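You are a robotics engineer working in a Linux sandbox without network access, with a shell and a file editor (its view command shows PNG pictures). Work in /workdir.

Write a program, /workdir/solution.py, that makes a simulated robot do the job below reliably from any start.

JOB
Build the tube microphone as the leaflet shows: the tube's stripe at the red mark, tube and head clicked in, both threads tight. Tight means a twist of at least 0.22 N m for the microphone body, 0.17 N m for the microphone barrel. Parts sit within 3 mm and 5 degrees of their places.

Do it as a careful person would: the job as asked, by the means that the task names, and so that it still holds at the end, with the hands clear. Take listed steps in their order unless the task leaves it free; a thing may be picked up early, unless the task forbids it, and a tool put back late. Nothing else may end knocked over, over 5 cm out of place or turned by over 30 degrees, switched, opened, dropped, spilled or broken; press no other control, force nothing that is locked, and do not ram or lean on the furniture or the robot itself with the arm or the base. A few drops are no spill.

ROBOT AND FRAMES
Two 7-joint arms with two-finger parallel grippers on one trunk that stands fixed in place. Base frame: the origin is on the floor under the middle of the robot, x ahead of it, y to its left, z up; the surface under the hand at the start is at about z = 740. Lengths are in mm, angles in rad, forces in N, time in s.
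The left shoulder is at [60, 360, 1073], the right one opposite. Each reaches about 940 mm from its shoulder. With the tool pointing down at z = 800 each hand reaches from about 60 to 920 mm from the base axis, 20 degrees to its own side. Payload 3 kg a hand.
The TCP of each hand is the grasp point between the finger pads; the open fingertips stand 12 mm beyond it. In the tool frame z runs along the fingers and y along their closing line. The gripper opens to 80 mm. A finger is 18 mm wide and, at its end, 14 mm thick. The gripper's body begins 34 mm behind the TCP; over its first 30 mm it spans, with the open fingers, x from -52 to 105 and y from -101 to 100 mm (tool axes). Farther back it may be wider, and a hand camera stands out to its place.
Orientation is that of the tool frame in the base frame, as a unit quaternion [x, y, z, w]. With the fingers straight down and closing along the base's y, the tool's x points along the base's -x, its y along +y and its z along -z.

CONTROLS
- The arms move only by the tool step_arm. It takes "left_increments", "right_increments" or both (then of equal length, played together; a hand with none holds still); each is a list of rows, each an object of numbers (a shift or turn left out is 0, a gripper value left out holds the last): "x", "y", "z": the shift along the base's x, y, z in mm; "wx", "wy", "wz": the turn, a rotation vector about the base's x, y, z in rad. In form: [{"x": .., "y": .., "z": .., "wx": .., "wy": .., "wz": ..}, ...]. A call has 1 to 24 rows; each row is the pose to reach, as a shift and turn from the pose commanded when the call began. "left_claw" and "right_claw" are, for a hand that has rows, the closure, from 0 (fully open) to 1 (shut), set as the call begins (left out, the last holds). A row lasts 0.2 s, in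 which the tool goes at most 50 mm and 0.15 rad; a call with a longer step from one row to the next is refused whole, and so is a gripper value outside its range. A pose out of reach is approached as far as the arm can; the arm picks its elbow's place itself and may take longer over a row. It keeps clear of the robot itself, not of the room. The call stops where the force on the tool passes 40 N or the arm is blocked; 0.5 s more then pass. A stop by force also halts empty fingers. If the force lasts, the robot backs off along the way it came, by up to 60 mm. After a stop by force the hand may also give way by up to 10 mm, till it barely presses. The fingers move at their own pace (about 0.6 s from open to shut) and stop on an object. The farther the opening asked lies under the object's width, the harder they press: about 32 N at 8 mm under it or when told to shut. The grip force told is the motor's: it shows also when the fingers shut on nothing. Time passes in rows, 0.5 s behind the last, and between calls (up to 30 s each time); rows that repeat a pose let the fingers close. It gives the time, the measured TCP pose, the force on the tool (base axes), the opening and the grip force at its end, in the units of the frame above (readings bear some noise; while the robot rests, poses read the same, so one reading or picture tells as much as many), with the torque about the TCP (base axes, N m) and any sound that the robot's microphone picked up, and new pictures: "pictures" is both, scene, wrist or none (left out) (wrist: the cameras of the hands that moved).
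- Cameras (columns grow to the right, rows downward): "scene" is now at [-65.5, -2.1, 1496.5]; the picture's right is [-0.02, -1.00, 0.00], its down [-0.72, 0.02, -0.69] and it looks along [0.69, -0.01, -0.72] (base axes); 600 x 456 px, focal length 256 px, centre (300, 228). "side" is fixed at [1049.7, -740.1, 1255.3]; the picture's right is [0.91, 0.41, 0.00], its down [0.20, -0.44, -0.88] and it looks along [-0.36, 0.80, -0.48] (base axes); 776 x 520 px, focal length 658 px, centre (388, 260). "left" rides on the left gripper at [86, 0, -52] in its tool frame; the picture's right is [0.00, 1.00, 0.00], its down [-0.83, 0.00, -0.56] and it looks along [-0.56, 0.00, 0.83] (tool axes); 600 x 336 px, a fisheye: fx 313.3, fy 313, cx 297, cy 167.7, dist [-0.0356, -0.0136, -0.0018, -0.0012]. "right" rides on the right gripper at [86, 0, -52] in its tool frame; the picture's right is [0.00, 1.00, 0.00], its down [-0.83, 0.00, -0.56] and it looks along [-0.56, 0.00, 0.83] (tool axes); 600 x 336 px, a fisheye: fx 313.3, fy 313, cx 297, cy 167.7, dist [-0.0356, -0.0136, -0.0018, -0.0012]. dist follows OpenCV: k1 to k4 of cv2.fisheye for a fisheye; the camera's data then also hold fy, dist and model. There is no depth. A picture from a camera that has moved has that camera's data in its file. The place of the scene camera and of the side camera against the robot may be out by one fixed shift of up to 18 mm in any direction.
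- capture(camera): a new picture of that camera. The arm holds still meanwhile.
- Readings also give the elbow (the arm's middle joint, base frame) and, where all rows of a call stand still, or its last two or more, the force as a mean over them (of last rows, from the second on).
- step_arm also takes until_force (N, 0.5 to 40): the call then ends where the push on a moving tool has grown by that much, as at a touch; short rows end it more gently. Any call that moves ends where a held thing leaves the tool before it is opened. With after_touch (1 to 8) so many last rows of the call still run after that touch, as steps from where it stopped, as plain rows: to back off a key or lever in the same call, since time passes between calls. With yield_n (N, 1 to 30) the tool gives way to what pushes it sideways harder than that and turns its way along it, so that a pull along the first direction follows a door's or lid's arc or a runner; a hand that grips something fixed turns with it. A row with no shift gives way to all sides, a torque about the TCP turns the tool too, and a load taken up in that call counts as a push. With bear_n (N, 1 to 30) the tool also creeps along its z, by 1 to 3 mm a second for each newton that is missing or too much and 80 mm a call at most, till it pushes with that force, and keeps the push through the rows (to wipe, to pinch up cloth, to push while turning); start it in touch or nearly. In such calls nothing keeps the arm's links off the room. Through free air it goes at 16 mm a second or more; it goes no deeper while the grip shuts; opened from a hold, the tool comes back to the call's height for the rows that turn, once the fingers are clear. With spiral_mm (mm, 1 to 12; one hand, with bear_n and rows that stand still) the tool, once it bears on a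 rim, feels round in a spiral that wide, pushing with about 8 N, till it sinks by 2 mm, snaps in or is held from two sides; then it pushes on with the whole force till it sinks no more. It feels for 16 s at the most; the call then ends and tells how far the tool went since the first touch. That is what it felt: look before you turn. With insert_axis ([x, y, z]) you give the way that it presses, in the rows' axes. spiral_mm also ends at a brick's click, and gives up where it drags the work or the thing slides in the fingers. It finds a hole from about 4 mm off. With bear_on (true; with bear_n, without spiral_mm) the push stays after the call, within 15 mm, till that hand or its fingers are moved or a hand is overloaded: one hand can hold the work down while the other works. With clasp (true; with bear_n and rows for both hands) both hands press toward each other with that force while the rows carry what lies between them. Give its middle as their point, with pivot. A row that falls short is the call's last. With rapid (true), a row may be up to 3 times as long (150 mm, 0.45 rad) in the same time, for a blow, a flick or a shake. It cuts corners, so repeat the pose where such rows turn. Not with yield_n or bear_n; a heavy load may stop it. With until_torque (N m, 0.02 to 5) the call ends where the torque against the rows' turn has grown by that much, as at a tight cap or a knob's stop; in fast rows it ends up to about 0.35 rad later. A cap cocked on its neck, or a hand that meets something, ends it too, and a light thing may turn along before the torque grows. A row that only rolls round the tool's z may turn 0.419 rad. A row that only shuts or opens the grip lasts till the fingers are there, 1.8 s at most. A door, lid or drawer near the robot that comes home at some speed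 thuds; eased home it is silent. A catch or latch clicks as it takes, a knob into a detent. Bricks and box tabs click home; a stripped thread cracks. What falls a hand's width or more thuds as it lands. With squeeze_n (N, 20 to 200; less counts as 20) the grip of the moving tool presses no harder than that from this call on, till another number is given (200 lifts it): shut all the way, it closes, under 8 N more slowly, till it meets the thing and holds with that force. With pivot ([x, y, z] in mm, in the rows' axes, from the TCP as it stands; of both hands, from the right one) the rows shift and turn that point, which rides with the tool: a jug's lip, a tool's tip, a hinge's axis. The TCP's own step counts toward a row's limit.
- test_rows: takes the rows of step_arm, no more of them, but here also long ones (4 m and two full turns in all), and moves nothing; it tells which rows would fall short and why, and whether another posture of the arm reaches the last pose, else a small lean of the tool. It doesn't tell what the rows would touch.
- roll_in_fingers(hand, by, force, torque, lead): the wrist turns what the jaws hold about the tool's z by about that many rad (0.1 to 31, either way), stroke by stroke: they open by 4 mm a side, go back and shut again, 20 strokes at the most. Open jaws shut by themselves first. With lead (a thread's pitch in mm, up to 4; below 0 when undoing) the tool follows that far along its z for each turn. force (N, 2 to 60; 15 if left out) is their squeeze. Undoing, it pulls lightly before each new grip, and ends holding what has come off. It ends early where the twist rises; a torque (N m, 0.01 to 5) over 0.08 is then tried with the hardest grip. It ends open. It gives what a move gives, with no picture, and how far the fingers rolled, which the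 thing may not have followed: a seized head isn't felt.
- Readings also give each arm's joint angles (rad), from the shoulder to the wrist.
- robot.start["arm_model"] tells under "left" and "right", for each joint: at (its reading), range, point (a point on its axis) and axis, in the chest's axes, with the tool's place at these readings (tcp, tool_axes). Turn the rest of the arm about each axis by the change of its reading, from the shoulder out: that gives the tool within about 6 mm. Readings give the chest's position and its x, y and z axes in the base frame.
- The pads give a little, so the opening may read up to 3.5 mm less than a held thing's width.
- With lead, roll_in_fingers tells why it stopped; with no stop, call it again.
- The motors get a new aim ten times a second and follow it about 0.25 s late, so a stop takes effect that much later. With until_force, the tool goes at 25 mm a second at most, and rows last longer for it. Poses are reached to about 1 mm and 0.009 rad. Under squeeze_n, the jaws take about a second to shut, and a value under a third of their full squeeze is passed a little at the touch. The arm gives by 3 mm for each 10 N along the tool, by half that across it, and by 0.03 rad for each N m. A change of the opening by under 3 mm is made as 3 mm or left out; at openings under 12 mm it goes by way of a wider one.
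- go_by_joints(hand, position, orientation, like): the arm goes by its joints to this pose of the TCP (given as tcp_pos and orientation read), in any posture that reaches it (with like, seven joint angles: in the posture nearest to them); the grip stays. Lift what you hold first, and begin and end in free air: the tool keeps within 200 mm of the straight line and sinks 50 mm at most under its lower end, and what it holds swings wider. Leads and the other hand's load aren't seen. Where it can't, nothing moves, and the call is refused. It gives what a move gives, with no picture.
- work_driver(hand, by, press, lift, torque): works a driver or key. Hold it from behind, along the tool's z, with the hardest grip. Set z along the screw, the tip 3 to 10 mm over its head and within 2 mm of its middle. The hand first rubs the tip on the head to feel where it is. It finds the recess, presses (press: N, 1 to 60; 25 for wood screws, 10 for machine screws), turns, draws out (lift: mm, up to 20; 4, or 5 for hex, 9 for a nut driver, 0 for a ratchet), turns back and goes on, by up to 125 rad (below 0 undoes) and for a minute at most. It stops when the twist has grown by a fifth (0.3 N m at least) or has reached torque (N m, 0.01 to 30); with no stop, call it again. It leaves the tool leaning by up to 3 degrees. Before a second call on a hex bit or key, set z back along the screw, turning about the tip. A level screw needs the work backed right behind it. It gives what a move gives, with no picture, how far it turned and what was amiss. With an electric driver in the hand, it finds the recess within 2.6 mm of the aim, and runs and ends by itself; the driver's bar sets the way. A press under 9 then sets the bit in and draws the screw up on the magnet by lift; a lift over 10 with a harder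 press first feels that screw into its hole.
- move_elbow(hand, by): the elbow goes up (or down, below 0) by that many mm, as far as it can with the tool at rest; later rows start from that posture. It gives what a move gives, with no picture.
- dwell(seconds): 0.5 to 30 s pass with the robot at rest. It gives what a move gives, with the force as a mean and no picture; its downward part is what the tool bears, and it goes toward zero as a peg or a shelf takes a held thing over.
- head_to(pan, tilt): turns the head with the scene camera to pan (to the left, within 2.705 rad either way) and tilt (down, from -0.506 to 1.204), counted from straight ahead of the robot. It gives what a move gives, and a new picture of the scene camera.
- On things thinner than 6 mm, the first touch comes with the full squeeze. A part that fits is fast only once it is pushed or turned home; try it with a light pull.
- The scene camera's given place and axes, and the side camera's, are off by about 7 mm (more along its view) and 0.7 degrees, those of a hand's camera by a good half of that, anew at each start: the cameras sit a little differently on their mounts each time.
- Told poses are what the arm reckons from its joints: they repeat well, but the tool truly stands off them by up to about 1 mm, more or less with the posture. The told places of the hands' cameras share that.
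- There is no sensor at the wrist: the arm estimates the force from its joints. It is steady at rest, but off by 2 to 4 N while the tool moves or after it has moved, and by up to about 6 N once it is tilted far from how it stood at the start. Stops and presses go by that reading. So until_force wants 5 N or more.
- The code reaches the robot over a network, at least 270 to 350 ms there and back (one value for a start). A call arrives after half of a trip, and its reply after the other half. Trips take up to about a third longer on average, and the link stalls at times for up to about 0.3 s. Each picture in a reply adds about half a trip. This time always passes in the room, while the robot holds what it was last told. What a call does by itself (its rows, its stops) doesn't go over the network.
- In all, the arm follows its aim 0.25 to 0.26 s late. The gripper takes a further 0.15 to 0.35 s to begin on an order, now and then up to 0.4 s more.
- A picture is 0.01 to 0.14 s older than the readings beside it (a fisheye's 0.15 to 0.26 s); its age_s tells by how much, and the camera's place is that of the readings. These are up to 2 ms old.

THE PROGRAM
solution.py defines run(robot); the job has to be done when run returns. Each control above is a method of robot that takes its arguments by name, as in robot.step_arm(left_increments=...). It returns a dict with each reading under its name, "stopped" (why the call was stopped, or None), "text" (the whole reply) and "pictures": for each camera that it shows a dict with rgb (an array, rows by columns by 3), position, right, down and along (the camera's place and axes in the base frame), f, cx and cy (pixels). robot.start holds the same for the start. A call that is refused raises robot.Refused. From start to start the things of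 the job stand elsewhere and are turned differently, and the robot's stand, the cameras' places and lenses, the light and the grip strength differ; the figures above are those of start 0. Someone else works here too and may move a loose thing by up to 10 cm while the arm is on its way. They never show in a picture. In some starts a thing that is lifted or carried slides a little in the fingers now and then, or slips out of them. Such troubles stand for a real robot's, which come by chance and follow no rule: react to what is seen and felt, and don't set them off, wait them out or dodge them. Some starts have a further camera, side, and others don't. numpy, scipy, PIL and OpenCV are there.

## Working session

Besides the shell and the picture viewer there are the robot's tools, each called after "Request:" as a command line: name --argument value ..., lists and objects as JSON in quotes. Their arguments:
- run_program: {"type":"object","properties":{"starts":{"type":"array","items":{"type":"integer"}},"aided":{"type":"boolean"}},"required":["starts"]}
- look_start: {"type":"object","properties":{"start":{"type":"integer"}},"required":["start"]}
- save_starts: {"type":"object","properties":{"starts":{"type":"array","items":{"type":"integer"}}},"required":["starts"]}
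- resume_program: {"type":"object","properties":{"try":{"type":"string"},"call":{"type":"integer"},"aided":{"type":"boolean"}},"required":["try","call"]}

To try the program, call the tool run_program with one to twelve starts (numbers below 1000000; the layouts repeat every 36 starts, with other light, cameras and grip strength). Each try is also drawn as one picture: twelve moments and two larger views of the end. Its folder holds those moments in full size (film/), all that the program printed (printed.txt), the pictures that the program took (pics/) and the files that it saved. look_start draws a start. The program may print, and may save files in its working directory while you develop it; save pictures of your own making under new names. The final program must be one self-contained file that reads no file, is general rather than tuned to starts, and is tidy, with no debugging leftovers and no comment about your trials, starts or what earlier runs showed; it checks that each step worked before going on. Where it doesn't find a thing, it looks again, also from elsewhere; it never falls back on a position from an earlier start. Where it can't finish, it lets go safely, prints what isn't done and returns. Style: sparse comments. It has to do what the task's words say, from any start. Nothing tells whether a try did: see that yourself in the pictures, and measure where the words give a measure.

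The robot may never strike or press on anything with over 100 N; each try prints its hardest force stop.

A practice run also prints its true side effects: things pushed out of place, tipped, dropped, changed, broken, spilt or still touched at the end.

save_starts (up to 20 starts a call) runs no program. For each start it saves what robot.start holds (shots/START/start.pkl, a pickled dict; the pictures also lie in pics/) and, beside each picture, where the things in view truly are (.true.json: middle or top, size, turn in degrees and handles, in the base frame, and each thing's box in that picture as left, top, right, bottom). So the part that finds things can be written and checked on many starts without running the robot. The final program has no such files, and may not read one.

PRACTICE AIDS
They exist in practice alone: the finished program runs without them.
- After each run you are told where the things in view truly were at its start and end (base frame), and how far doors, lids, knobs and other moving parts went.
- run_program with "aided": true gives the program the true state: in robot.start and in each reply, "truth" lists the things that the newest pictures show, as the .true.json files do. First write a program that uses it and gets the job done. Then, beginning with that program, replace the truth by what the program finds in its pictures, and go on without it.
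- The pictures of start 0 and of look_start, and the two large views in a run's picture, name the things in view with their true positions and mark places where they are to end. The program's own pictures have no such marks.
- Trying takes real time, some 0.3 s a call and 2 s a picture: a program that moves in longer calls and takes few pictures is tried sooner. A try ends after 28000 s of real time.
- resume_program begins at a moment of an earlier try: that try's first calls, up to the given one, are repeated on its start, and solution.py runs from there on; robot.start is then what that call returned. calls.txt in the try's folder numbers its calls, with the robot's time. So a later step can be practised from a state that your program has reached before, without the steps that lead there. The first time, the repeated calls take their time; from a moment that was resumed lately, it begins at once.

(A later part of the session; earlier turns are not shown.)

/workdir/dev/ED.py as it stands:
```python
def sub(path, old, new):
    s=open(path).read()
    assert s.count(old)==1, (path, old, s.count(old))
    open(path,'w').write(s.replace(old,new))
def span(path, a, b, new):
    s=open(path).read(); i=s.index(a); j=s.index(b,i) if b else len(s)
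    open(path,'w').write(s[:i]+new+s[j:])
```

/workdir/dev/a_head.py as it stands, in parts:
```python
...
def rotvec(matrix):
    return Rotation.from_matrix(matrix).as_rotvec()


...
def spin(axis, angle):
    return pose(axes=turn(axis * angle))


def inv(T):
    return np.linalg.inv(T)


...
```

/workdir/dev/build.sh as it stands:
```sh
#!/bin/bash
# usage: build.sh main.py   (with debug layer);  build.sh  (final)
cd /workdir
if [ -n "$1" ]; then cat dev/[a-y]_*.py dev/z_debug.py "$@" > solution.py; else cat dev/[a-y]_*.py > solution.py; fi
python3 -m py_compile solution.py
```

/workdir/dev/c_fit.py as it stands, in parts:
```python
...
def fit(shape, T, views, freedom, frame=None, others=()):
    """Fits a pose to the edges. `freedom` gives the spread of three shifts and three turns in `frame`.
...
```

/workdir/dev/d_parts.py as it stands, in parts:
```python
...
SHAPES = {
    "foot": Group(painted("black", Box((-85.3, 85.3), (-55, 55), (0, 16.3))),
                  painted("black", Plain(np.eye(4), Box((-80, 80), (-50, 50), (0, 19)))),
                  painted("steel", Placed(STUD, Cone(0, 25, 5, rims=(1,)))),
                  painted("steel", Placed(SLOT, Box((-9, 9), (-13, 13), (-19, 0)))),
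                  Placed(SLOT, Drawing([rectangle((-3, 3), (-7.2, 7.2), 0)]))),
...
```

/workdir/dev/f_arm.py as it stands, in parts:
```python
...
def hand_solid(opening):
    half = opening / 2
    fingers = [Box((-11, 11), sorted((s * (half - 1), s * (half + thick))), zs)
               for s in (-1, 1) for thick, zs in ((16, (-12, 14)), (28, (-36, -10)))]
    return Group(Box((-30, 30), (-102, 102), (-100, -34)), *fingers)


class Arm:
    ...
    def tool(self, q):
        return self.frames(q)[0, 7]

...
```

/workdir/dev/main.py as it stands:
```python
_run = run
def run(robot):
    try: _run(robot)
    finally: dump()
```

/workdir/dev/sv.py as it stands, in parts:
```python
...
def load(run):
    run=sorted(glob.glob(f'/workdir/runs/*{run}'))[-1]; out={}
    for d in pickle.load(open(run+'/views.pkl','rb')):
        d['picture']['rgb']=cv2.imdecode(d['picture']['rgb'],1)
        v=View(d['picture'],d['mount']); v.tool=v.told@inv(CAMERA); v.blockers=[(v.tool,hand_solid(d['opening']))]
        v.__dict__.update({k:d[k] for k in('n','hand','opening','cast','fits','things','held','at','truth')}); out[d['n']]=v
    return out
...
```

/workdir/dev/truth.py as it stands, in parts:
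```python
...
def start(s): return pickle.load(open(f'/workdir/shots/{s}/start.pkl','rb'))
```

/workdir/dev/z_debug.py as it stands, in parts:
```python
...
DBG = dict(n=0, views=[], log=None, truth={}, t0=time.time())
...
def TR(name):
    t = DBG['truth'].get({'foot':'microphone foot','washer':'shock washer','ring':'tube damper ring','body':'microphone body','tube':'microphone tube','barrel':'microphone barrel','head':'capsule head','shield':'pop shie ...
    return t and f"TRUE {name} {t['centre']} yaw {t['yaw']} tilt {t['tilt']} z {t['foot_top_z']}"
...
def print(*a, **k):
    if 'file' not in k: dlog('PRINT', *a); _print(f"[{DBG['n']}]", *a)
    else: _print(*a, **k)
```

Request:
resume_program --try "022_start150" --call 133 --aided true

```text
start 150: the program ran to its end; ended at 418 s after 25 calls; force stops 0; side effects: tm tube is still touched; picture: runs/023_start150/film.png
truly, at the start (base frame, mm): microphone foot middle [646.0, 101.0, 762.0], turned 89.0 degrees; shock washer middle [494.0, 227.0, 747.0], turned -143.0 degrees; tube damper ring middle [589.0, -139.0, 746.0], turned 165.0 degrees; pop shield middle [710.0, -382.0, 852.0], turned -90.0 degrees; microphone body middle [440.0, -57.0, 764.0], turned -83.0 degrees; microphone tube middle [705.0, -91.0, 756.0], turned -123.0 degrees; microphone barrel middle [445.0, 113.0, 766.0], turned 99.0 degrees; capsule head middle [506.0, -150.0, 765.0], turned -169.0 degrees; leaflet middle [913.0, 36.0, 873.0], turned -96.0 degrees
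truly, at the end (base frame, mm): microphone foot middle [645.0, 101.0, 762.0], turned 88.0 degrees; shock washer middle [644.0, 71.0, 766.0], turned -153.0 degrees; tube damper ring middle [589.0, -139.0, 746.0], turned 165.0 degrees; pop shield middle [710.0, -382.0, 852.0], turned -90.0 degrees; microphone body middle [644.0, 71.0, 797.0], turned 41.0 degrees; microphone tube middle [511.0, -112.0, 847.0], turned -105.0 degrees; microphone barrel middle [445.0, 113.0, 766.0], turned 99.0 degrees; capsule head middle [506.0, -150.0, 765.0], turned -169.0 degrees; leaflet middle [913.0, 36.0, 873.0], turned -96.0 degrees
[0] ['stopped', 'text', 'time_s', 'left_tcp_pos', 'left_orientation', 'left_ft_force', 'left_moment', 'left_grip_width', 'left_finger_force', 'left_joint angles', 'left_elbow', 'right_tcp_pos', 'right_orientation', 'right_ft_force', 'right_moment', 'right_grip_width', 'right_finger_force', 'right_joint angles', 'right_elbow', "right joints allow a turn about the tool's z of", 'chest position', 'chest axes', 'head pan, tilt', 'truth', 'pictures', 'arm_model']
[0] q [-0.23  0.9   0.97  2.15 -0.06  0.04 -1.12] low [-2.86 -1.73 -2.86  0.55 -2.86 -0.58 -3.65] high [2.86 1.73 2.86 3.04 2.86 3.12 2.08] right [-1.234, 0.813, 1.342, 2.559, -0.002, 0.342, -1.559]
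[0] [-3.5  -2.82 -2.14 -1.46 -0.79 -0.11  0.57  1.25  1.93]
[0] REFUSED -3.5 it found no way there; nothing moved
[0] ok 0.4 [-0.23  0.89  0.97  2.15 -0.02  0.04  0.37] 361.9
[0] ok -1.12 [-0.23  0.9   0.97  2.15 -0.09  0.04 -1.1 ] 365.0
[0] ok -0.82 [-0.24  0.9   0.97  2.15 -0.09  0.04 -0.8 ] 366.4
[0] ok -1.12 [-0.24  0.9   0.97  2.15 -0.1   0.04 -1.1 ] 367.8
[0] ok -1.42 [-0.24  0.9   0.97  2.15 -0.11  0.04 -1.38] 369.2
[0] ok -1.12 [-0.24  0.9   0.97  2.15 -0.1   0.04 -1.1 ] 370.6
[0] ok -0.52 [-0.23  0.89  0.96  2.15 -0.05  0.04 -0.53] 372.4
[0] ok -1.12 [-0.24  0.9   0.97  2.15 -0.11  0.04 -1.09] 374.3
[0] ok -1.72 [-0.24  0.9   0.97  2.15 -0.11  0.04 -1.68] 376.1
[0] ok -1.12 [-0.23  0.89  0.97  2.15 -0.04  0.04 -1.14] 377.9
[0] ok -0.12 [-0.23  0.9   0.97  2.15 -0.04  0.04 -0.14] 380.3
[0] ok -1.12 [-0.23  0.9   0.97  2.15 -0.09  0.04 -1.1 ] 382.6
[0] ok -2.12 [-0.25  0.92  0.97  2.15 -0.16  0.04 -2.05] 385.0
[0] ok -1.12 [-0.24  0.9   0.97  2.15 -0.08  0.04 -1.11] 387.4
[0] ok 0.38 [-0.23  0.9   0.97  2.15 -0.05  0.04  0.36] 390.4
[0] ok -1.12 [-0.24  0.9   0.97  2.15 -0.1   0.04 -1.09] 393.5
[0] ok -2.62 [-0.23  0.89  0.97  2.15 -0.04  0.04 -2.64] 396.6
[0] ok -1.12 [-0.24  0.9   0.97  2.15 -0.07  0.04 -1.12] 399.7
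[0] ok 0.88 [-0.23  0.89  0.97  2.15 -0.04  0.04  0.86] 403.5
[0] ok -1.12 [-0.24  0.9   0.97  2.15 -0.1   0.04 -1.09] 407.1
[0] ok -3.12 [-0.25  0.92  0.97  2.15 -0.18  0.04 -3.03] 410.8
[0] ok -1.12 [-0.23  0.9   0.97  2.15 -0.06  0.04 -1.12] 414.5
[0] step [-0.35  1.06  1.01  2.08 -0.82  0.12 -2.15] 416.1 None [511.9, -102.7, 859.2]
[0] step [-0.24  0.91  0.97  2.15 -0.11  0.04 -1.08] 417.8 None [511.7, -102.6, 859.6]
```

```bash
cd /workdir/dev; cat > main_x.py <<'E'
def run(robot):
    hand = HAND
    def mv(x=0, y=0, z=0, n=1, rest=0, **k):
        rows = [dict(x=x * min(1, (i + 1) / n), y=y * min(1, (i + 1) / n), z=z * min(1, (i + 1) / n)) for i in range(n + rest)]
        r = robot.step_arm(**{hand + '_increments': rows}, **k)
        print((x, y, z), k, r[hand + '_tcp_pos'], 'F', r[hand + '_ft_force'], 'M', r[hand + '_moment'], 'w', r[hand + '_grip_width'], r[hand + '_finger_force'], r['stopped'], re.findall('heard:.*', r['text']))
        return r
    def tr():
        r = robot.capture(camera=hand)
        for t in r['truth']: DBG['truth'][t['name']] = t
        print(TR('ring'), TR('tube'))
    mv(*OFF, rest=1); tr()
    mv(z=-12, n=4, until_force=20); tr()
    for _ in range(6):
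        mv(z=-4, n=2, rest=1, until_force=20); tr()
    mv(rest=2, **{hand + '_claw': 0.36}); tr()
HAND='left'; OFF=(0,0,0)
E
./build.sh dev/main_x.py
```

```text
(no output)
```

Request:
resume_program --try "022_start145" --call 365 --aided true

```text
start 145: the program ran to its end; ended at 795 s after 18 calls; force stops 0; side effects: none; picture: runs/024_start145/film.png
truly, at the start (base frame, mm): microphone foot middle [753.0, 7.0, 762.0], turned -158.0 degrees; shock washer middle [668.0, -393.0, 747.0], turned -153.0 degrees; tube damper ring middle [492.0, 207.0, 746.0], turned 101.0 degrees; pop shield middle [590.0, 282.0, 852.0], turned 90.0 degrees; microphone body middle [598.0, -80.0, 764.0], turned -50.0 degrees; microphone tube middle [690.0, 137.0, 756.0], turned -44.0 degrees; microphone barrel middle [687.0, -202.0, 766.0], turned 160.0 degrees; capsule head middle [759.0, 164.0, 765.0], turned -96.0 degrees; leaflet middle [367.0, -62.0, 873.0], turned 92.0 degrees
truly, at the end (base frame, mm): microphone foot middle [703.0, 4.0, 762.0], turned 102.0 degrees; shock washer middle [709.0, -25.0, 766.0], turned -168.0 degrees; tube damper ring middle [707.0, -25.0, 870.0], turned 93.0 degrees; pop shield middle [590.0, 282.0, 852.0], turned 90.0 degrees; microphone body middle [709.0, -25.0, 797.0], turned -121.0 degrees; microphone tube middle [709.0, -25.0, 843.0], turned -121.0 degrees; microphone barrel middle [687.0, -202.0, 766.0], turned 160.0 degrees; capsule head middle [759.0, 164.0, 765.0], turned -96.0 degrees; leaflet middle [367.0, -62.0, 873.0], turned 92.0 degrees; drum head middle [440.0, -705.0, 809.0], turned -90.0 degrees
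[0] (0, 0, 0) {} [706.6, -25.4, 899.3] F [-0.6, 0.1, 2.2] M [-0.11, 0.05, 0.08] w 35.5 2.9 None []
[0] TRUE ring [706.0, -26.0, 892.0] yaw 99.0 tilt 2 z [885.0, 899.0] TRUE tube [709.0, -25.0, 843.0] yaw -121.0 tilt 0 z [807.0, 879.0]
[0] (0, 0, -12) {'until_force': 20} [706.7, -25.4, 887.3] F [-1.1, 0.5, 1.7] M [-0.2, -0.05, 0.15] w 35.5 2.7 None []
[0] TRUE ring [706.0, -26.0, 880.0] yaw 99.0 tilt 2 z [873.0, 887.0] TRUE tube [709.0, -25.0, 843.0] yaw -121.0 tilt 0 z [807.0, 879.0]
[0] (0, 0, -4) {'until_force': 20} [707.1, -25.9, 883.8] F [0.8, 1.1, 2.9] M [-0.2, -0.07, 0.08] w 38.1 22.3 None []
[0] TRUE ring [707.0, -26.0, 876.0] yaw 98.0 tilt 4 z [869.0, 884.0] TRUE tube [709.0, -25.0, 843.0] yaw -121.0 tilt 0 z [807.0, 879.0]
[0] (0, 0, -4) {'until_force': 20} [707.4, -25.6, 881.2] F [2.6, 0.5, 4.6] M [-0.25, -0.18, 0.06] w 38.1 22.0 None []
[0] TRUE ring [707.0, -26.0, 874.0] yaw 98.0 tilt 9 z [865.0, 884.0] TRUE tube [709.0, -25.0, 843.0] yaw -121.0 tilt 0 z [807.0, 879.0]
[0] (0, 0, -4) {'until_force': 20} [707.1, -24.9, 877.0] F [1.4, 1.8, 3.8] M [-0.38, -0.01, 0.37] w 37.7 21.1 None []
[0] TRUE ring [707.0, -25.0, 870.0] yaw 94.0 tilt 24 z [856.0, 885.0] TRUE tube [709.0, -25.0, 843.0] yaw -121.0 tilt 0 z [807.0, 879.0]
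[0] (0, 0, -4) {'until_force': 20} [707.1, -24.9, 876.8] F [-0.8, 4.3, 10.0] M [-0.31, 0.03, 0.36] w 37.7 20.6 None []
[0] TRUE ring [707.0, -25.0, 870.0] yaw 94.0 tilt 24 z [856.0, 884.0] TRUE tube [709.0, -25.0, 843.0] yaw -121.0 tilt 0 z [807.0, 879.0]
[0] (0, 0, -4) {'until_force': 20} [707.1, -24.9, 876.7] F [-3.7, 6.0, 16.2] M [-0.29, 0.06, 0.37] w 37.7 21.4 None []
[0] TRUE ring [707.0, -25.0, 870.0] yaw 94.0 tilt 24 z [856.0, 884.0] TRUE tube [709.0, -25.0, 843.0] yaw -121.0 tilt 0 z [807.0, 879.0]
[0] (0, 0, -4) {'until_force': 20} [707.5, -25.3, 872.0] F [-2.1, 5.4, 15.2] M [-0.21, 0.09, 0.39] w 38.1 22.1 None []
[0] TRUE ring [707.0, -25.0, 870.0] yaw 93.0 tilt 24 z [856.0, 884.0] TRUE tube [709.0, -25.0, 843.0] yaw -121.0 tilt 0 z [807.0, 879.0]
[0] (0, 0, 0) {'left_claw': 0.36} [707.5, -25.2, 872.0] F [-0.3, 0.1, 1.6] M [-0.2, 0.06, 0.34] w 51.1 0.1 None []
[0] TRUE ring [707.0, -25.0, 870.0] yaw 93.0 tilt 24 z [856.0, 884.0] TRUE tube [709.0, -25.0, 843.0] yaw -121.0 tilt 0 z [807.0, 879.0]
```

```bash
cd /workdir/dev; python3 - <<'E'
from ED import *
span('main_x.py',"    mv(*OFF",None,'''    mv(*OFF, rest=1); tr()
    mv(z=-DROP, n=4, rest=1); tr()
    mv(rest=2, **{hand + '_claw': 0.36}); tr()
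HAND='left'; OFF=(0,0,0); DROP=10
''')
E
./build.sh dev/main_x.py
```

```text
(no output)
```

Request:
resume_program --try "022_start145" --call 365 --aided true

```text
start 145: the program ran to its end; ended at 783 s after 6 calls; force stops 0; side effects: none; picture: runs/025_start145/film.png
truly, at the start (base frame, mm): microphone foot middle [753.0, 7.0, 762.0], turned -158.0 degrees; shock washer middle [668.0, -393.0, 747.0], turned -153.0 degrees; tube damper ring middle [492.0, 207.0, 746.0], turned 101.0 degrees; pop shield middle [590.0, 282.0, 852.0], turned 90.0 degrees; microphone body middle [598.0, -80.0, 764.0], turned -50.0 degrees; microphone tube middle [690.0, 137.0, 756.0], turned -44.0 degrees; microphone barrel middle [687.0, -202.0, 766.0], turned 160.0 degrees; capsule head middle [759.0, 164.0, 765.0], turned -96.0 degrees; leaflet middle [367.0, -62.0, 873.0], turned 92.0 degrees
truly, at the end (base frame, mm): microphone foot middle [703.0, 4.0, 762.0], turned 102.0 degrees; shock washer middle [709.0, -25.0, 766.0], turned -168.0 degrees; tube damper ring middle [706.0, -26.0, 871.0], turned 98.0 degrees; pop shield middle [590.0, 282.0, 852.0], turned 90.0 degrees; microphone body middle [709.0, -25.0, 797.0], turned -121.0 degrees; microphone tube middle [709.0, -25.0, 843.0], turned -121.0 degrees; microphone barrel middle [687.0, -202.0, 766.0], turned 160.0 degrees; capsule head middle [759.0, 164.0, 765.0], turned -96.0 degrees; leaflet middle [367.0, -62.0, 873.0], turned 92.0 degrees; drum head middle [440.0, -705.0, 809.0], turned -90.0 degrees
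[0] (0, 0, 0) {} [706.6, -25.4, 899.3] F [-0.6, 0.1, 2.2] M [-0.11, 0.05, 0.08] w 35.5 2.9 None []
[0] TRUE ring [706.0, -26.0, 892.0] yaw 99.0 tilt 2 z [885.0, 899.0] TRUE tube [709.0, -25.0, 843.0] yaw -121.0 tilt 0 z [807.0, 879.0]
[0] (0, 0, -10) {} [706.6, -25.4, 889.3] F [-0.9, 1.0, 1.5] M [-0.25, -0.06, 0.13] w 35.5 2.7 None []
[0] TRUE ring [706.0, -26.0, 882.0] yaw 99.0 tilt 2 z [875.0, 889.0] TRUE tube [709.0, -25.0, 843.0] yaw -121.0 tilt 0 z [807.0, 879.0]
[0] (0, 0, 0) {'left_claw': 0.36} [706.7, -25.4, 889.6] F [-0.9, 0.9, 1.6] M [-0.24, -0.06, 0.13] w 51.4 0.0 None []
[0] TRUE ring [706.0, -26.0, 871.0] yaw 98.0 tilt 30 z [856.0, 886.0] TRUE tube [709.0, -25.0, 843.0] yaw -121.0 tilt 0 z [807.0, 879.0]
```

```bash
cd /workdir/dev; python3 - <<'E'
from ED import *
span('main_x.py',"    mv(*OFF",None,'''    mv(2.4, 0.4, 25, n=2); mv(rest=3, **{hand + '_claw': 1.0}); tr()
    mv(z=-14, n=3); tr()
    for _ in range(5):
        mv(z=-2, n=2, rest=1, until_force=10); tr()
    mv(z=20, n=2); tr()
HAND='left'
''')
E
./build.sh dev/main_x.py
```

```text
(no output)
```

Request:
resume_program --try "025_start145" --call 371 --aided true

```text
start 145: the program ran to its end; ended at 799 s after 17 calls; force stops 0; side effects: none; picture: runs/026_start145/film.png
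truly, at the start (base frame, mm): microphone foot middle [753.0, 7.0, 762.0], turned -158.0 degrees; shock washer middle [668.0, -393.0, 747.0], turned -153.0 degrees; tube damper ring middle [492.0, 207.0, 746.0], turned 101.0 degrees; pop shield middle [590.0, 282.0, 852.0], turned 90.0 degrees; microphone body middle [598.0, -80.0, 764.0], turned -50.0 degrees; microphone tube middle [690.0, 137.0, 756.0], turned -44.0 degrees; microphone barrel middle [687.0, -202.0, 766.0], turned 160.0 degrees; capsule head middle [759.0, 164.0, 765.0], turned -96.0 degrees; leaflet middle [367.0, -62.0, 873.0], turned 92.0 degrees
truly, at the end (base frame, mm): microphone foot middle [703.0, 4.0, 762.0], turned 102.0 degrees; shock washer middle [709.0, -25.0, 766.0], turned -168.0 degrees; tube damper ring middle [707.0, -25.0, 870.0], turned 96.0 degrees; pop shield middle [590.0, 282.0, 852.0], turned 90.0 degrees; microphone body middle [709.0, -25.0, 797.0], turned -121.0 degrees; microphone tube middle [709.0, -25.0, 843.0], turned -121.0 degrees; microphone barrel middle [687.0, -202.0, 766.0], turned 160.0 degrees; capsule head middle [759.0, 164.0, 765.0], turned -96.0 degrees; leaflet middle [367.0, -62.0, 873.0], turned 92.0 degrees; drum head middle [440.0, -705.0, 809.0], turned -90.0 degrees
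[0] (2.4, 0.4, 25) {} [709.0, -25.4, 914.7] F [-1.0, -0.6, 1.4] M [-0.24, -0.19, 0.05] w 51.4 0.0 None []
[0] (0, 0, 0) {'left_claw': 1.0} [709.0, -25.4, 914.5] F [-1.1, -0.7, 1.4] M [-0.23, -0.2, 0.05] w 0.0 34.3 None []
[0] TRUE ring [706.0, -26.0, 871.0] yaw 98.0 tilt 30 z [856.0, 886.0] TRUE tube [709.0, -25.0, 843.0] yaw -121.0 tilt 0 z [807.0, 879.0]
[0] (0, 0, -14) {} [709.1, -25.6, 900.4] F [-0.5, 0.8, 1.1] M [-0.38, 0.05, 0.03] w 0.0 34.7 None []
[0] TRUE ring [706.0, -26.0, 871.0] yaw 98.0 tilt 30 z [856.0, 886.0] TRUE tube [709.0, -25.0, 843.0] yaw -121.0 tilt 0 z [807.0, 879.0]
[0] (0, 0, -2) {'until_force': 10} [709.0, -25.6, 898.2] F [-0.4, 0.3, 2.0] M [-0.33, 0.08, 0.17] w 0.0 34.7 None []
[0] TRUE ring [706.0, -26.0, 871.0] yaw 98.0 tilt 30 z [856.0, 886.0] TRUE tube [709.0, -25.0, 843.0] yaw -121.0 tilt 0 z [807.0, 879.0]
[0] (0, 0, -2) {'until_force': 10} [709.7, -25.3, 897.5] F [-0.1, 0.4, 4.7] M [-0.33, 0.05, 0.13] w 0.0 34.2 None []
[0] TRUE ring [706.0, -26.0, 871.0] yaw 98.0 tilt 29 z [856.0, 885.0] TRUE tube [709.0, -25.0, 843.0] yaw -121.0 tilt 0 z [807.0, 879.0]
[0] (0, 0, -2) {'until_force': 10} [709.4, -25.1, 897.2] F [0.6, 0.6, 6.6] M [-0.27, 0.08, 0.16] w 0.0 34.6 None []
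[0] TRUE ring [706.0, -26.0, 871.0] yaw 98.0 tilt 28 z [856.0, 885.0] TRUE tube [709.0, -25.0, 843.0] yaw -121.0 tilt 0 z [807.0, 879.0]
[0] (0, 0, -2) {'until_force': 10} [710.6, -25.0, 896.0] F [0.5, 3.1, 7.7] M [-0.39, -0.02, 0.16] w 0.0 35.3 None []
[0] TRUE ring [706.0, -26.0, 871.0] yaw 96.0 tilt 25 z [857.0, 884.0] TRUE tube [709.0, -25.0, 843.0] yaw -121.0 tilt 0 z [807.0, 879.0]
[0] (0, 0, -2) {'until_force': 10} [710.6, -24.9, 895.5] F [0.4, 3.7, 8.7] M [-0.44, -0.13, 0.11] w 0.0 34.5 None []
[0] TRUE ring [707.0, -25.0, 870.0] yaw 96.0 tilt 25 z [856.0, 884.0] TRUE tube [709.0, -25.0, 843.0] yaw -121.0 tilt 0 z [807.0, 879.0]
[0] (0, 0, 20) {} [708.9, -25.0, 910.1] F [-0.7, 2.3, -0.1] M [-0.28, -0.13, 0.17] w 0.0 34.8 None []
[0] TRUE ring [707.0, -25.0, 870.0] yaw 96.0 tilt 24 z [856.0, 884.0] TRUE tube [709.0, -25.0, 843.0] yaw -121.0 tilt 0 z [807.0, 879.0]
```

```bash
cd /workdir/dev; python3 - <<'E'
from ED import *
span('main_x.py',"    mv(2.4",None,'''    mv(2.4-12, 0.4, 25, n=2); mv(rest=3, **{hand + '_claw': 1.0}); tr()
    mv(z=-22.5, n=4, rest=1); tr()
    for _ in range(6):
        mv(x=3, n=2, rest=1, until_force=6); tr()
    mv(z=20, n=2); tr()
HAND='left'
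''')
E
./build.sh dev/main_x.py
```

```text
(no output)
```

Request:
resume_program --try "025_start145" --call 371 --aided true

```text
start 145: the program ran to its end; ended at 801 s after 19 calls; force stops 0; side effects: none; picture: runs/027_start145/film.png
truly, at the start (base frame, mm): microphone foot middle [753.0, 7.0, 762.0], turned -158.0 degrees; shock washer middle [668.0, -393.0, 747.0], turned -153.0 degrees; tube damper ring middle [492.0, 207.0, 746.0], turned 101.0 degrees; pop shield middle [590.0, 282.0, 852.0], turned 90.0 degrees; microphone body middle [598.0, -80.0, 764.0], turned -50.0 degrees; microphone tube middle [690.0, 137.0, 756.0], turned -44.0 degrees; microphone barrel middle [687.0, -202.0, 766.0], turned 160.0 degrees; capsule head middle [759.0, 164.0, 765.0], turned -96.0 degrees; leaflet middle [367.0, -62.0, 873.0], turned 92.0 degrees
truly, at the end (base frame, mm): microphone foot middle [703.0, 4.0, 762.0], turned 102.0 degrees; shock washer middle [709.0, -25.0, 766.0], turned -168.0 degrees; tube damper ring middle [708.0, -25.0, 870.0], turned 94.0 degrees; pop shield middle [590.0, 282.0, 852.0], turned 90.0 degrees; microphone body middle [709.0, -25.0, 797.0], turned -121.0 degrees; microphone tube middle [710.0, -25.0, 843.0], turned -121.0 degrees; microphone barrel middle [687.0, -202.0, 766.0], turned 160.0 degrees; capsule head middle [759.0, 164.0, 765.0], turned -96.0 degrees; leaflet middle [367.0, -62.0, 873.0], turned 92.0 degrees; drum head middle [440.0, -705.0, 809.0], turned -90.0 degrees
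0.27, -0.04, 0.2] w 0.0 35.0 None []
[0] TRUE ring [706.0, -26.0, 871.0] yaw 98.0 tilt 30 z [856.0, 886.0] TRUE tube [709.0, -25.0, 843.0] yaw -121.0 tilt 0 z [807.0, 879.0]
[0] (0, 0, -22.5) {} [697.1, -25.3, 892.3] F [-0.2, 0.3, 0.7] M [-0.29, -0.03, 0.07] w 0.0 35.3 None []
[0] TRUE ring [706.0, -26.0, 871.0] yaw 98.0 tilt 30 z [856.0, 886.0] TRUE tube [709.0, -25.0, 843.0] yaw -121.0 tilt 0 z [807.0, 879.0]
[0] (3, 0, 0) {'until_force': 6} [700.3, -25.0, 892.1] F [-0.9, 0.6, 0.7] M [-0.32, -0.15, 0.14] w 0.0 35.0 None []
[0] TRUE ring [706.0, -25.0, 871.0] yaw 95.0 tilt 29 z [856.0, 885.0] TRUE tube [709.0, -25.0, 843.0] yaw -121.0 tilt 0 z [807.0, 879.0]
[0] (3, 0, 0) {'until_force': 6} [702.1, -25.5, 892.5] F [-1.5, -0.5, 0.9] M [-0.18, -0.19, -0.05] w 0.0 34.8 stopped in row 3 (left hand): the force on the tool changed by as much as was asked; the commanded pose now lies on the row's line, as far along as the tool got ['heard: pop']
[0] TRUE ring [706.0, -25.0, 870.0] yaw 94.0 tilt 28 z [855.0, 885.0] TRUE tube [710.0, -25.0, 843.0] yaw -121.0 tilt 0 z [807.0, 879.0]
[0] (3, 0, 0) {'until_force': 6} [704.5, -25.7, 892.9] F [-3.2, -1.1, 3.0] M [-0.05, -0.33, 0.13] w 0.0 34.2 None []
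[0] TRUE ring [707.0, -25.0, 870.0] yaw 94.0 tilt 27 z [855.0, 885.0] TRUE tube [710.0, -25.0, 843.0] yaw -121.0 tilt 0 z [807.0, 879.0]
[0] (3, 0, 0) {'until_force': 6} [706.5, -26.1, 892.7] F [-2.6, -0.9, 1.1] M [-0.12, -0.15, 0.15] w 0.0 34.4 stopped in row 3 (left hand): the force on the tool changed by as much as was asked; the commanded pose now lies on the row's line, as far along as the tool got []
[0] TRUE ring [707.0, -25.0, 870.0] yaw 94.0 tilt 25 z [856.0, 884.0] TRUE tube [710.0, -25.0, 843.0] yaw -121.0 tilt 0 z [807.0, 879.0]
[0] (3, 0, 0) {'until_force': 6} [708.8, -26.6, 893.3] F [-3.3, -1.4, 2.2] M [-0.12, -0.08, 0.14] w 0.0 35.0 None []
[0] TRUE ring [708.0, -25.0, 870.0] yaw 94.0 tilt 23 z [857.0, 884.0] TRUE tube [710.0, -25.0, 843.0] yaw -121.0 tilt 0 z [807.0, 879.0]
[0] (3, 0, 0) {'until_force': 6} [712.2, -26.6, 893.7] F [-1.5, -0.1, 2.4] M [-0.19, -0.11, 0.1] w 0.0 34.8 None []
[0] TRUE ring [708.0, -25.0, 870.0] yaw 94.0 tilt 20 z [857.0, 883.0] TRUE tube [710.0, -25.0, 843.0] yaw -121.0 tilt 0 z [807.0, 879.0]
[0] (0, 0, 20) {} [712.2, -26.4, 913.0] F [-1.1, 0.5, 1.9] M [-0.35, -0.04, 0.25] w 0.0 35.1 None []
[0] TRUE ring [708.0, -25.0, 870.0] yaw 94.0 tilt 20 z [857.0, 883.0] TRUE tube [710.0, -25.0, 843.0] yaw -121.0 tilt 0 z [807.0, 879.0]
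```

```bash
cd /workdir/dev; python3 - <<'E'
from ED import *
span('main_x.py',"    mv(2.4",None,'''    mv(2.4, 0.4, 15, n=2); mv(rest=2, **{hand + '_claw': 0.25})
    robot.step_arm(**{hand + '_increments': [dict(wz=YAW * (k + 1) / 6) for k in range(6)]})
    print(robot.start[hand + '_orientation'])
    mv(z=-27, n=4, rest=1); tr()
    mv(rest=3, **{hand + '_claw': 0.56}); tr()
    for _ in range(4):
        mv(z=8, n=2, rest=1); tr()
HAND='left'; YAW=0
''')
E
./build.sh dev/main_x.py
```

```text
(no output)
```

Request:
resume_program --try "025_start145" --call 371 --aided true

```text
start 145: the program ran to its end; ended at 799 s after 15 calls; force stops 0; side effects: tm ring is still touched; picture: runs/028_start145/film.png
truly, at the start (base frame, mm): microphone foot middle [753.0, 7.0, 762.0], turned -158.0 degrees; shock washer middle [668.0, -393.0, 747.0], turned -153.0 degrees; tube damper ring middle [492.0, 207.0, 746.0], turned 101.0 degrees; pop shield middle [590.0, 282.0, 852.0], turned 90.0 degrees; microphone body middle [598.0, -80.0, 764.0], turned -50.0 degrees; microphone tube middle [690.0, 137.0, 756.0], turned -44.0 degrees; microphone barrel middle [687.0, -202.0, 766.0], turned 160.0 degrees; capsule head middle [759.0, 164.0, 765.0], turned -96.0 degrees; leaflet middle [367.0, -62.0, 873.0], turned 92.0 degrees
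truly, at the end (base frame, mm): microphone foot middle [703.0, 4.0, 762.0], turned 102.0 degrees; shock washer middle [709.0, -25.0, 766.0], turned -168.0 degrees; tube damper ring middle [706.0, -26.0, 902.0], turned 98.0 degrees; pop shield middle [590.0, 282.0, 852.0], turned 90.0 degrees; microphone body middle [709.0, -25.0, 797.0], turned -121.0 degrees; microphone tube middle [709.0, -25.0, 843.0], turned -121.0 degrees; microphone barrel middle [687.0, -202.0, 766.0], turned 160.0 degrees; capsule head middle [759.0, 164.0, 765.0], turned -96.0 degrees; leaflet middle [367.0, -62.0, 873.0], turned 92.0 degrees; drum head middle [440.0, -705.0, 809.0], turned -90.0 degrees
[0] (2.4, 0.4, 15) {} [708.5, -25.4, 904.7] F [-0.7, -0.4, 1.7] M [-0.22, -0.07, 0.13] w 51.4 0.0 None []
[0] (0, 0, 0) {'left_claw': 0.25} [708.5, -25.4, 904.5] F [-0.8, -0.5, 1.7] M [-0.21, -0.07, 0.13] w 59.6 0.0 None []
[0] [0.01, 1.0, 0.0, -0.019]
[0] (0, 0, -27) {} [708.5, -25.4, 877.4] F [-0.1, 0.9, 1.3] M [-0.3, 0.04, 0.23] w 59.6 0.0 None []
[0] TRUE ring [706.0, -26.0, 871.0] yaw 98.0 tilt 30 z [856.0, 886.0] TRUE tube [709.0, -25.0, 843.0] yaw -121.0 tilt 0 z [807.0, 879.0]
[0] (0, 0, 0) {'left_claw': 0.56} [708.4, -25.6, 877.7] F [0.0, 0.5, 1.0] M [-0.23, -0.05, 0.26] w 38.5 21.7 None []
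[0] TRUE ring [706.0, -26.0, 871.0] yaw 98.0 tilt 30 z [856.0, 886.0] TRUE tube [709.0, -25.0, 843.0] yaw -121.0 tilt 0 z [807.0, 879.0]
[0] (0, 0, 8) {} [708.5, -25.6, 884.7] F [0.4, -0.3, 0.3] M [-0.16, -0.24, 0.19] w 38.5 21.4 None []
[0] TRUE ring [706.0, -26.0, 878.0] yaw 98.0 tilt 30 z [863.0, 893.0] TRUE tube [709.0, -25.0, 843.0] yaw -121.0 tilt 0 z [807.0, 879.0]
[0] (0, 0, 8) {} [708.6, -25.5, 893.0] F [-1.2, 0.7, 1.2] M [-0.22, -0.19, 0.03] w 38.5 21.2 None []
[0] TRUE ring [706.0, -26.0, 886.0] yaw 98.0 tilt 30 z [871.0, 901.0] TRUE tube [709.0, -25.0, 843.0] yaw -121.0 tilt 0 z [807.0, 879.0]
[0] (0, 0, 8) {} [708.9, -25.7, 901.2] F [-1.3, 0.7, 1.5] M [-0.3, -0.07, 0.09] w 38.5 21.5 None []
[0] TRUE ring [706.0, -26.0, 895.0] yaw 98.0 tilt 30 z [879.0, 910.0] TRUE tube [709.0, -25.0, 843.0] yaw -121.0 tilt 0 z [807.0, 879.0]
[0] (0, 0, 8) {} [708.8, -25.5, 908.9] F [-0.6, 2.2, 0.3] M [-0.27, -0.07, 0.08] w 38.5 20.9 None []
[0] TRUE ring [706.0, -26.0, 902.0] yaw 98.0 tilt 30 z [887.0, 918.0] TRUE tube [709.0, -25.0, 843.0] yaw -121.0 tilt 0 z [807.0, 879.0]
```

```bash
cd /workdir/dev; sed -i 's/YAW=0/YAW=1.57/' main_x.py; ./build.sh dev/main_x.py
```

```text
(no output)
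```

Request:
resume_program --try "025_start145" --call 371 --aided true

```text
start 145: the program ran to its end; ended at 799 s after 15 calls; force stops 0; side effects: tm ring is still touched; picture: runs/029_start145/film.png
truly, at the start (base frame, mm): microphone foot middle [753.0, 7.0, 762.0], turned -158.0 degrees; shock washer middle [668.0, -393.0, 747.0], turned -153.0 degrees; tube damper ring middle [492.0, 207.0, 746.0], turned 101.0 degrees; pop shield middle [590.0, 282.0, 852.0], turned 90.0 degrees; microphone body middle [598.0, -80.0, 764.0], turned -50.0 degrees; microphone tube middle [690.0, 137.0, 756.0], turned -44.0 degrees; microphone barrel middle [687.0, -202.0, 766.0], turned 160.0 degrees; capsule head middle [759.0, 164.0, 765.0], turned -96.0 degrees; leaflet middle [367.0, -62.0, 873.0], turned 92.0 degrees
truly, at the end (base frame, mm): microphone foot middle [703.0, 4.0, 762.0], turned 102.0 degrees; shock washer middle [709.0, -25.0, 766.0], turned -168.0 degrees; tube damper ring middle [709.0, -25.0, 903.0], turned 91.0 degrees; pop shield middle [590.0, 282.0, 852.0], turned 90.0 degrees; microphone body middle [709.0, -25.0, 797.0], turned -121.0 degrees; microphone tube middle [710.0, -25.0, 843.0], turned -122.0 degrees; microphone barrel middle [687.0, -202.0, 766.0], turned 160.0 degrees; capsule head middle [759.0, 164.0, 765.0], turned -96.0 degrees; leaflet middle [367.0, -62.0, 873.0], turned 92.0 degrees; drum head middle [440.0, -705.0, 809.0], turned -90.0 degrees
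[0] (2.4, 0.4, 15) {} [708.5, -25.4, 904.7] F [-0.7, -0.4, 1.7] M [-0.22, -0.07, 0.13] w 51.4 0.0 None []
[0] (0, 0, 0) {'left_claw': 0.25} [708.5, -25.4, 904.5] F [-0.8, -0.5, 1.7] M [-0.21, -0.07, 0.13] w 59.6 0.0 None []
[0] [0.01, 1.0, 0.0, -0.019]
[0] (0, 0, -27) {} [709.2, -25.6, 877.1] F [0.1, 1.6, 1.4] M [-0.38, 0.06, 0.17] w 59.6 0.1 None []
[0] TRUE ring [706.0, -26.0, 871.0] yaw 98.0 tilt 30 z [856.0, 886.0] TRUE tube [709.0, -25.0, 843.0] yaw -121.0 tilt 0 z [807.0, 879.0]
[0] (0, 0, 0) {'left_claw': 0.56} [708.6, -25.7, 877.1] F [-1.4, 2.3, 1.6] M [-0.42, 0.05, 0.25] w 38.9 22.1 None []
[0] TRUE ring [708.0, -25.0, 870.0] yaw 91.0 tilt 19 z [858.0, 882.0] TRUE tube [710.0, -25.0, 843.0] yaw -122.0 tilt 0 z [807.0, 879.0]
[0] (0, 0, 8) {} [709.0, -25.9, 885.6] F [-0.6, 1.1, 2.5] M [-0.21, -0.2, 0.32] w 38.9 21.6 None ['heard: pop']
[0] TRUE ring [709.0, -25.0, 879.0] yaw 91.0 tilt 19 z [867.0, 891.0] TRUE tube [710.0, -25.0, 843.0] yaw -122.0 tilt 0 z [807.0, 879.0]
[0] (0, 0, 8) {} [708.7, -25.5, 893.0] F [-1.1, 1.1, 1.4] M [-0.37, -0.18, 0.1] w 38.9 21.6 None ['heard: snap']
[0] TRUE ring [709.0, -25.0, 886.0] yaw 91.0 tilt 19 z [874.0, 898.0] TRUE tube [710.0, -25.0, 843.0] yaw -122.0 tilt 0 z [807.0, 879.0]
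[0] (0, 0, 8) {} [708.8, -25.5, 901.4] F [-1.3, 0.6, 1.7] M [-0.42, -0.18, 0.09] w 38.9 21.9 None []
[0] TRUE ring [708.0, -25.0, 894.0] yaw 91.0 tilt 19 z [882.0, 907.0] TRUE tube [710.0, -25.0, 843.0] yaw -122.0 tilt 0 z [807.0, 879.0]
[0] (0, 0, 8) {} [708.9, -25.4, 909.5] F [-0.3, 2.0, 0.6] M [-0.42, -0.08, 0.03] w 38.9 22.0 None []
[0] TRUE ring [709.0, -25.0, 903.0] yaw 91.0 tilt 19 z [891.0, 915.0] TRUE tube [710.0, -25.0, 843.0] yaw -122.0 tilt 0 z [807.0, 879.0]
```

```bash
cd /workdir/dev; cat > Tload.py <<'E'
exec(open('sv.py').read().split("if __name__")[0])
import time
rows=[]
for run in sys.argv[1:]:
    V=load(run)
    for n,v in V.items():
        kinds={f[4] for f in v.fits}
        if not v.held or not kinds & {'<genexpr>','watch'}: continue
        if 'watch' in kinds and n%3: continue
        holder=next(iter(v.held)); name,grip=v.held[holder]; tool=v.at[holder]
        own=holder==v.hand
        if not own: v.blockers.append((tool,hand_solid(25)))
        free=(3,.2,3,1e-4,1e-4,1e-4) if own else (2,2,2,1e-4,.03,1e-4)
        t=time.time()
        T,share=fit(SHAPES[name],tool@grip,[v],free,tool)
        alts=[fit(SHAPES[name],tool@spin(Y,a)@grip,[v],(4,.3 if own else 2,4,1e-4,.08,1e-4),tool) for a in np.arange(-1.2,1.21,.2)]
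        tl=lambda R: np.degrees(rotvec((inv(tool)@R@inv(grip))[:3,:3])[1])
        far=max([a for a in alts if abs(tl(a[0]))>4.5],key=lambda a:a[1]); near=max(alts,key=lambda a:a[1])
        print(run[-3:],n,name,'own' if own else 'watch','end' if grip[2,2]<-.7 else 'side',f'share {share:.2f} d',((inv(tool)@T)[:3,3]-grip[:3,3]).round(1),f'best {near[1]:.2f} @{tl(near[0]):.1f} far {far[1]:.2f} @{tl(far[0]):.1f} gain {far[1]-share:.2f}', '<<<' if far[1]>share+.1 else '', f'{time.time()-t:.1f}s',flush=True)
E
(OMP_NUM_THREADS=1 python3 Tload.py 022_start144 022_start145 022_start147 022_start148 > /tmp/l1.txt &  OMP_NUM_THREADS=1 python3 Tload.py 022_start150 022_start151 022_start152 > /tmp/l2.txt; wait); cat /tmp/l1.txt /tmp/l2.txt | wc -l; grep -h '<<<' /tmp/l1.txt /tmp/l2.txt; cat /tmp/l1.txt /tmp/l2.txt | python3 -c "
import sys,collections,numpy as np,re
D=collections.defaultdict(list)
for l in sys.stdin:
    w=l.split(); D[tuple(w[2:5])].append((float(w[6]),float(re.search(r'gain (\S+)',l)[1])))
for k,v in sorted(D.items()): v=np.array(v); print(k,len(v),'share',np.percentile(v[:,0],[0,10,50,100]).round(2),'gain',np.percentile(v[:,1],[0,50,90,100]).round(2))"
```

```text
279
144 226 tube own side share 0.57 d [ 2.2  0.  -1.6] best 0.82 @22.3 far 0.82 @22.3 gain 0.25 <<< 0.7s
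144 265 tube own end share 0.67 d [ 2.1 -0.1 -1.1] best 0.88 @-44.6 far 0.88 @-44.6 gain 0.21 <<< 0.7s
144 267 tube own end share 0.72 d [ 1.  -0.1 -1.5] best 0.89 @-45.0 far 0.89 @-45.0 gain 0.17 <<< 0.8s
144 269 tube own end share 0.69 d [ 0.5  0.  -0.6] best 0.85 @-45.8 far 0.85 @-45.8 gain 0.17 <<< 0.7s
144 320 barrel own side share 0.38 d [ 0.4 -0.  -1.9] best 0.68 @4.8 far 0.68 @4.8 gain 0.30 <<< 1.5s
144 464 shield own end share 0.39 d [ 0.8 -0.   1.3] best 0.82 @-57.8 far 0.82 @-57.8 gain 0.42 <<< 1.4s
144 466 shield own end share 0.54 d [-0.1  0.   0.2] best 0.72 @-67.7 far 0.72 @-67.7 gain 0.18 <<< 1.5s
144 468 shield own end share 0.57 d [-0.3  0.   0.4] best 0.81 @-56.7 far 0.81 @-56.7 gain 0.24 <<< 1.5s
145 297 tube watch side share 0.56 d [ 0.4 -2.2  0.5] best 0.96 @24.9 far 0.96 @24.9 gain 0.40 <<< 0.7s
145 327 tube own end share 0.50 d [-0.6 -0.1  0.1] best 0.78 @-45.5 far 0.78 @-45.5 gain 0.27 <<< 0.7s
145 329 tube own end share 0.69 d [ 0.2 -0.1 -0.2] best 0.83 @-7.1 far 0.83 @-7.1 gain 0.14 <<< 0.7s
145 331 tube own end share 0.70 d [ 0.5 -0.1 -0.5] best 0.83 @-6.9 far 0.83 @-6.9 gain 0.13 <<< 0.7s
145 360 ring own end share 0.43 d [-1.4  0.   0.8] best 0.75 @29.1 far 0.75 @29.1 gain 0.32 <<< 0.8s
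147 132 washer own end share 0.66 d [-0.3 -0.  -0.2] best 0.79 @63.8 far 0.79 @63.8 gain 0.14 <<< 0.6s
147 134 washer own end share 0.64 d [ 0. -0.  0.] best 0.85 @64.3 far 0.85 @64.3 gain 0.21 <<< 0.6s
147 136 washer own end share 0.72 d [ 0.3  0.  -0.2] best 0.87 @64.2 far 0.87 @64.2 gain 0.15 <<< 0.5s
147 198 tube own side share 0.66 d [ 0.8 -0.  -0.5] best 0.79 @11.3 far 0.79 @11.3 gain 0.13 <<< 0.7s
147 235 tube own end share 0.72 d [-0.4  0.  -1.2] best 0.93 @-47.2 far 0.93 @-47.2 gain 0.21 <<< 0.7s
147 237 tube own end share 0.45 d [ 2.  -0.  -3.3] best 0.87 @-3.7 far 0.86 @-46.9 gain 0.41 <<< 0.7s
147 239 tube own end share 0.42 d [ 2.5 -0.  -4.5] best 0.96 @-47.4 far 0.96 @-47.4 gain 0.54 <<< 0.7s
148 133 tube own side share 0.36 d [ 6.1 -0.1  6.2] best 0.69 @27.8 far 0.69 @27.8 gain 0.33 <<< 0.8s
148 138 tube watch side share 0.46 d [0.9 1.  1.4] best 1.00 @32.1 far 1.00 @32.1 gain 0.54 <<< 0.6s
148 150 tube watch end share 0.35 d [ 2.6 -1.8 -1.2] best 0.50 @-19.9 far 0.50 @-19.9 gain 0.15 <<< 0.9s
148 179 tube own end share 0.49 d [2.5 0.  0.7] best 0.86 @-26.4 far 0.86 @-26.4 gain 0.38 <<< 0.7s
148 198 tube watch end share 0.36 d [ 3.7 -0.1 -3.3] best 0.60 @-19.8 far 0.60 @-19.8 gain 0.24 <<< 0.9s
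148 209 tube own end share 0.44 d [ 0.3 -0.1  0.6] best 0.76 @-35.6 far 0.76 @-35.6 gain 0.32 <<< 0.7s
148 211 tube own end share 0.43 d [-0.1 -0.1 -0.2] best 0.67 @-33.3 far 0.67 @-33.3 gain 0.24 <<< 0.8s
148 213 tube own end share 0.39 d [ 0.3 -0.1 -0.4] best 0.60 @-63.9 far 0.60 @-63.9 gain 0.20 <<< 0.7s
148 296 tube own end share 0.66 d [ 0.4 -0.1  0.5] best 0.85 @-45.6 far 0.85 @-45.6 gain 0.19 <<< 0.7s
148 298 tube own end share 0.42 d [-0.7 -0.  -1.3] best 0.87 @-45.6 far 0.87 @-45.6 gain 0.45 <<< 0.7s
148 300 tube own end share 0.72 d [-0.8 -0.1  1.9] best 0.85 @-45.6 far 0.85 @-45.6 gain 0.13 <<< 0.7s
148 331 ring own end share 0.40 d [-1.2 -0.   1.1] best 0.53 @-10.5 far 0.53 @-10.5 gain 0.13 <<< 0.8s
148 473 shield own end share 0.55 d [ 1.1 -0.   0.5] best 0.72 @1.4 far 0.69 @-14.2 gain 0.13 <<< 1.4s
148 475 shield own end share 0.53 d [-0.4 -0.   0.9] best 0.71 @2.1 far 0.67 @-16.5 gain 0.14 <<< 1.4s
148 477 shield own end share 0.56 d [-0.  -0.   0.1] best 0.77 @1.2 far 0.66 @-16.3 gain 0.10 <<< 1.4s
150 183 tube own end share 0.66 d [-1.3  0.   1.1] best 0.89 @-46.9 far 0.89 @-46.9 gain 0.23 <<< 0.7s
150 185 tube own end share 0.63 d [-0.2  0.   0.3] best 0.88 @-46.2 far 0.88 @-46.2 gain 0.25 <<< 0.7s
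150 187 tube own end share 0.63 d [-0.1  0.   0.1] best 0.87 @-46.1 far 0.87 @-46.1 gain 0.24 <<< 0.7s
150 352 shield own end share 0.47 d [0.8 0.  2.3] best 0.65 @-15.3 far 0.65 @-15.3 gain 0.18 <<< 1.3s
151 114 tube own side share 0.56 d [ 1.2  0.  -0.9] best 0.77 @18.8 far 0.77 @18.8 gain 0.20 <<< 0.6s
151 120 tube watch side share 0.68 d [ 0.7 -0.5  1. ] best 0.95 @21.9 far 0.95 @21.9 gain 0.28 <<< 0.6s
151 153 tube own end share 0.62 d [1.  0.  0.4] best 0.86 @-44.2 far 0.86 @-44.2 gain 0.24 <<< 0.6s
151 157 tube own end share 0.72 d [ 0.1 -0.  -0.1] best 0.92 @-47.0 far 0.92 @-47.0 gain 0.20 <<< 0.7s
151 396 shield own end share 0.53 d [ 0.3 -0.   2.8] best 0.65 @-16.9 far 0.65 @-16.9 gain 0.12 <<< 1.3s
151 409 shield own end share 0.50 d [-0.3 -0.  -0.2] best 0.61 @-24.5 far 0.61 @-24.5 gain 0.11 <<< 1.2s
152 211 tube own end share 0.62 d [ 1.2 -0.   0.4] best 0.93 @-44.5 far 0.93 @-44.5 gain 0.31 <<< 0.7s
152 213 tube own end share 0.74 d [-0.3 -0.   0.3] best 0.85 @-6.4 far 0.85 @-6.4 gain 0.11 <<< 0.8s
152 215 tube own end share 0.68 d [-0.  -0.   0.1] best 0.88 @-6.1 far 0.88 @-6.1 gain 0.20 <<< 0.7s
152 320 tube own end share 0.45 d [-0.1 -0.1  0.9] best 0.89 @-45.5 far 0.89 @-45.5 gain 0.44 <<< 0.7s
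152 324 tube own end share 0.70 d [-0.3  0.   0.4] best 0.88 @-6.2 far 0.88 @-6.2 gain 0.18 <<< 0.8s
152 333 tube own end share 0.72 d [ 0.5  0.  -1.8] best 0.83 @-5.2 far 0.83 @-5.2 gain 0.12 <<< 0.8s
152 359 tube own end share 0.64 d [ 0.6  0.  -0.3] best 0.85 @-55.1 far 0.85 @-55.1 gain 0.21 <<< 0.7s
152 363 tube own end share 0.60 d [ 0.2 -0.  -0.2] best 0.88 @-5.4 far 0.88 @-5.4 gain 0.29 <<< 0.7s
152 388 ring own end share 0.41 d [0.3 0.  4.8] best 0.54 @-1.1 far 0.52 @-37.0 gain 0.10 <<< 0.8s
152 392 ring own end share 0.38 d [-0.5  0.1  0.7] best 0.53 @40.5 far 0.53 @40.5 gain 0.15 <<< 0.8s
152 550 shield own end share 0.56 d [ 2.4 -0.   3.6] best 0.69 @-16.1 far 0.69 @-16.1 gain 0.12 <<< 1.4s
152 552 shield own end share 0.60 d [ 0.2 -0.   1.8] best 0.72 @-17.9 far 0.72 @-17.9 gain 0.12 <<< 1.4s
152 554 shield own end share 0.56 d [-0.2 -0.   1.3] best 0.67 @-17.4 far 0.67 @-17.4 gain 0.11 <<< 1.3s
152 561 shield own end share 0.43 d [0.  0.1 1.6] best 0.66 @-69.1 far 0.66 @-69.1 gain 0.23 <<< 1.3s
152 563 shield own end share 0.54 d [-0.1  0.   0.3] best 0.68 @-58.1 far 0.68 @-58.1 gain 0.14 <<< 1.3s
152 565 shield own end share 0.52 d [ 0.4 -0.  -0.1] best 0.67 @-56.5 far 0.67 @-56.5 gain 0.15 <<< 1.3s
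('barrel', 'own', 'end') 21 share [0.74 0.76 0.81 0.86] gain [-0.65 -0.53 -0.43 -0.32]
('barrel', 'own', 'side') 7 share [0.38 0.49 0.61 0.66] gain [-0.19 -0.15  0.07  0.3 ]
('barrel', 'watch', 'end') 2 share [0.7  0.71 0.74 0.79] gain [-0.54 -0.47 -0.41 -0.4 ]
('barrel', 'watch', 'side') 5 share [0.62 0.63 0.67 0.68] gain [-0.42 -0.33 -0.26 -0.26]
('body', 'own', 'end') 21 share [0.87 0.89 0.92 0.97] gain [-0.6  -0.51 -0.48 -0.46]
('head', 'own', 'end') 21 share [0.56 0.62 0.8  0.85] gain [-0.18 -0.09  0.03  0.05]
('head', 'own', 'side') 10 share [0.6  0.65 0.78 0.85] gain [-0.4  -0.11 -0.    0.07]
('head', 'watch', 'end') 3 share [0.64 0.66 0.74 0.78] gain [-0.34 -0.33 -0.26 -0.24]
('head', 'watch', 'side') 4 share [0.73 0.73 0.74 0.78] gain [-0.11 -0.07 -0.05 -0.05]
('ring', 'own', 'end') 21 share [0.38 0.39 0.44 0.59] gain [-0.23  0.    0.13  0.32]
('shield', 'own', 'end') 55 share [0.39 0.48 0.59 0.69] gain [-0.09  0.03  0.15  0.42]
('shield', 'own', 'side') 1 share [0.5 0.5 0.5 0.5] gain [-0.09 -0.09 -0.09 -0.09]
('shield', 'watch', 'end') 1 share [0.77 0.77 0.77 0.77] gain [-0.37 -0.37 -0.37 -0.37]
('tube', 'own', 'end') 36 share [0.39 0.44 0.66 0.78] gain [-0.04  0.2   0.4   0.54]
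('tube', 'own', 'side') 8 share [0.36 0.5  0.61 0.67] gain [-0.03  0.1   0.27  0.33]
('tube', 'watch', 'end') 37 share [0.35 0.53 0.72 0.88] gain [-0.47 -0.23  0.09  0.24]
('tube', 'watch', 'side') 5 share [0.46 0.5  0.68 0.96] gain [-0.04  0.28  0.48  0.54]
('washer', 'own', 'end') 21 share [0.57 0.63 0.72 0.83] gain [-0.28 -0.17  0.14  0.21]
```

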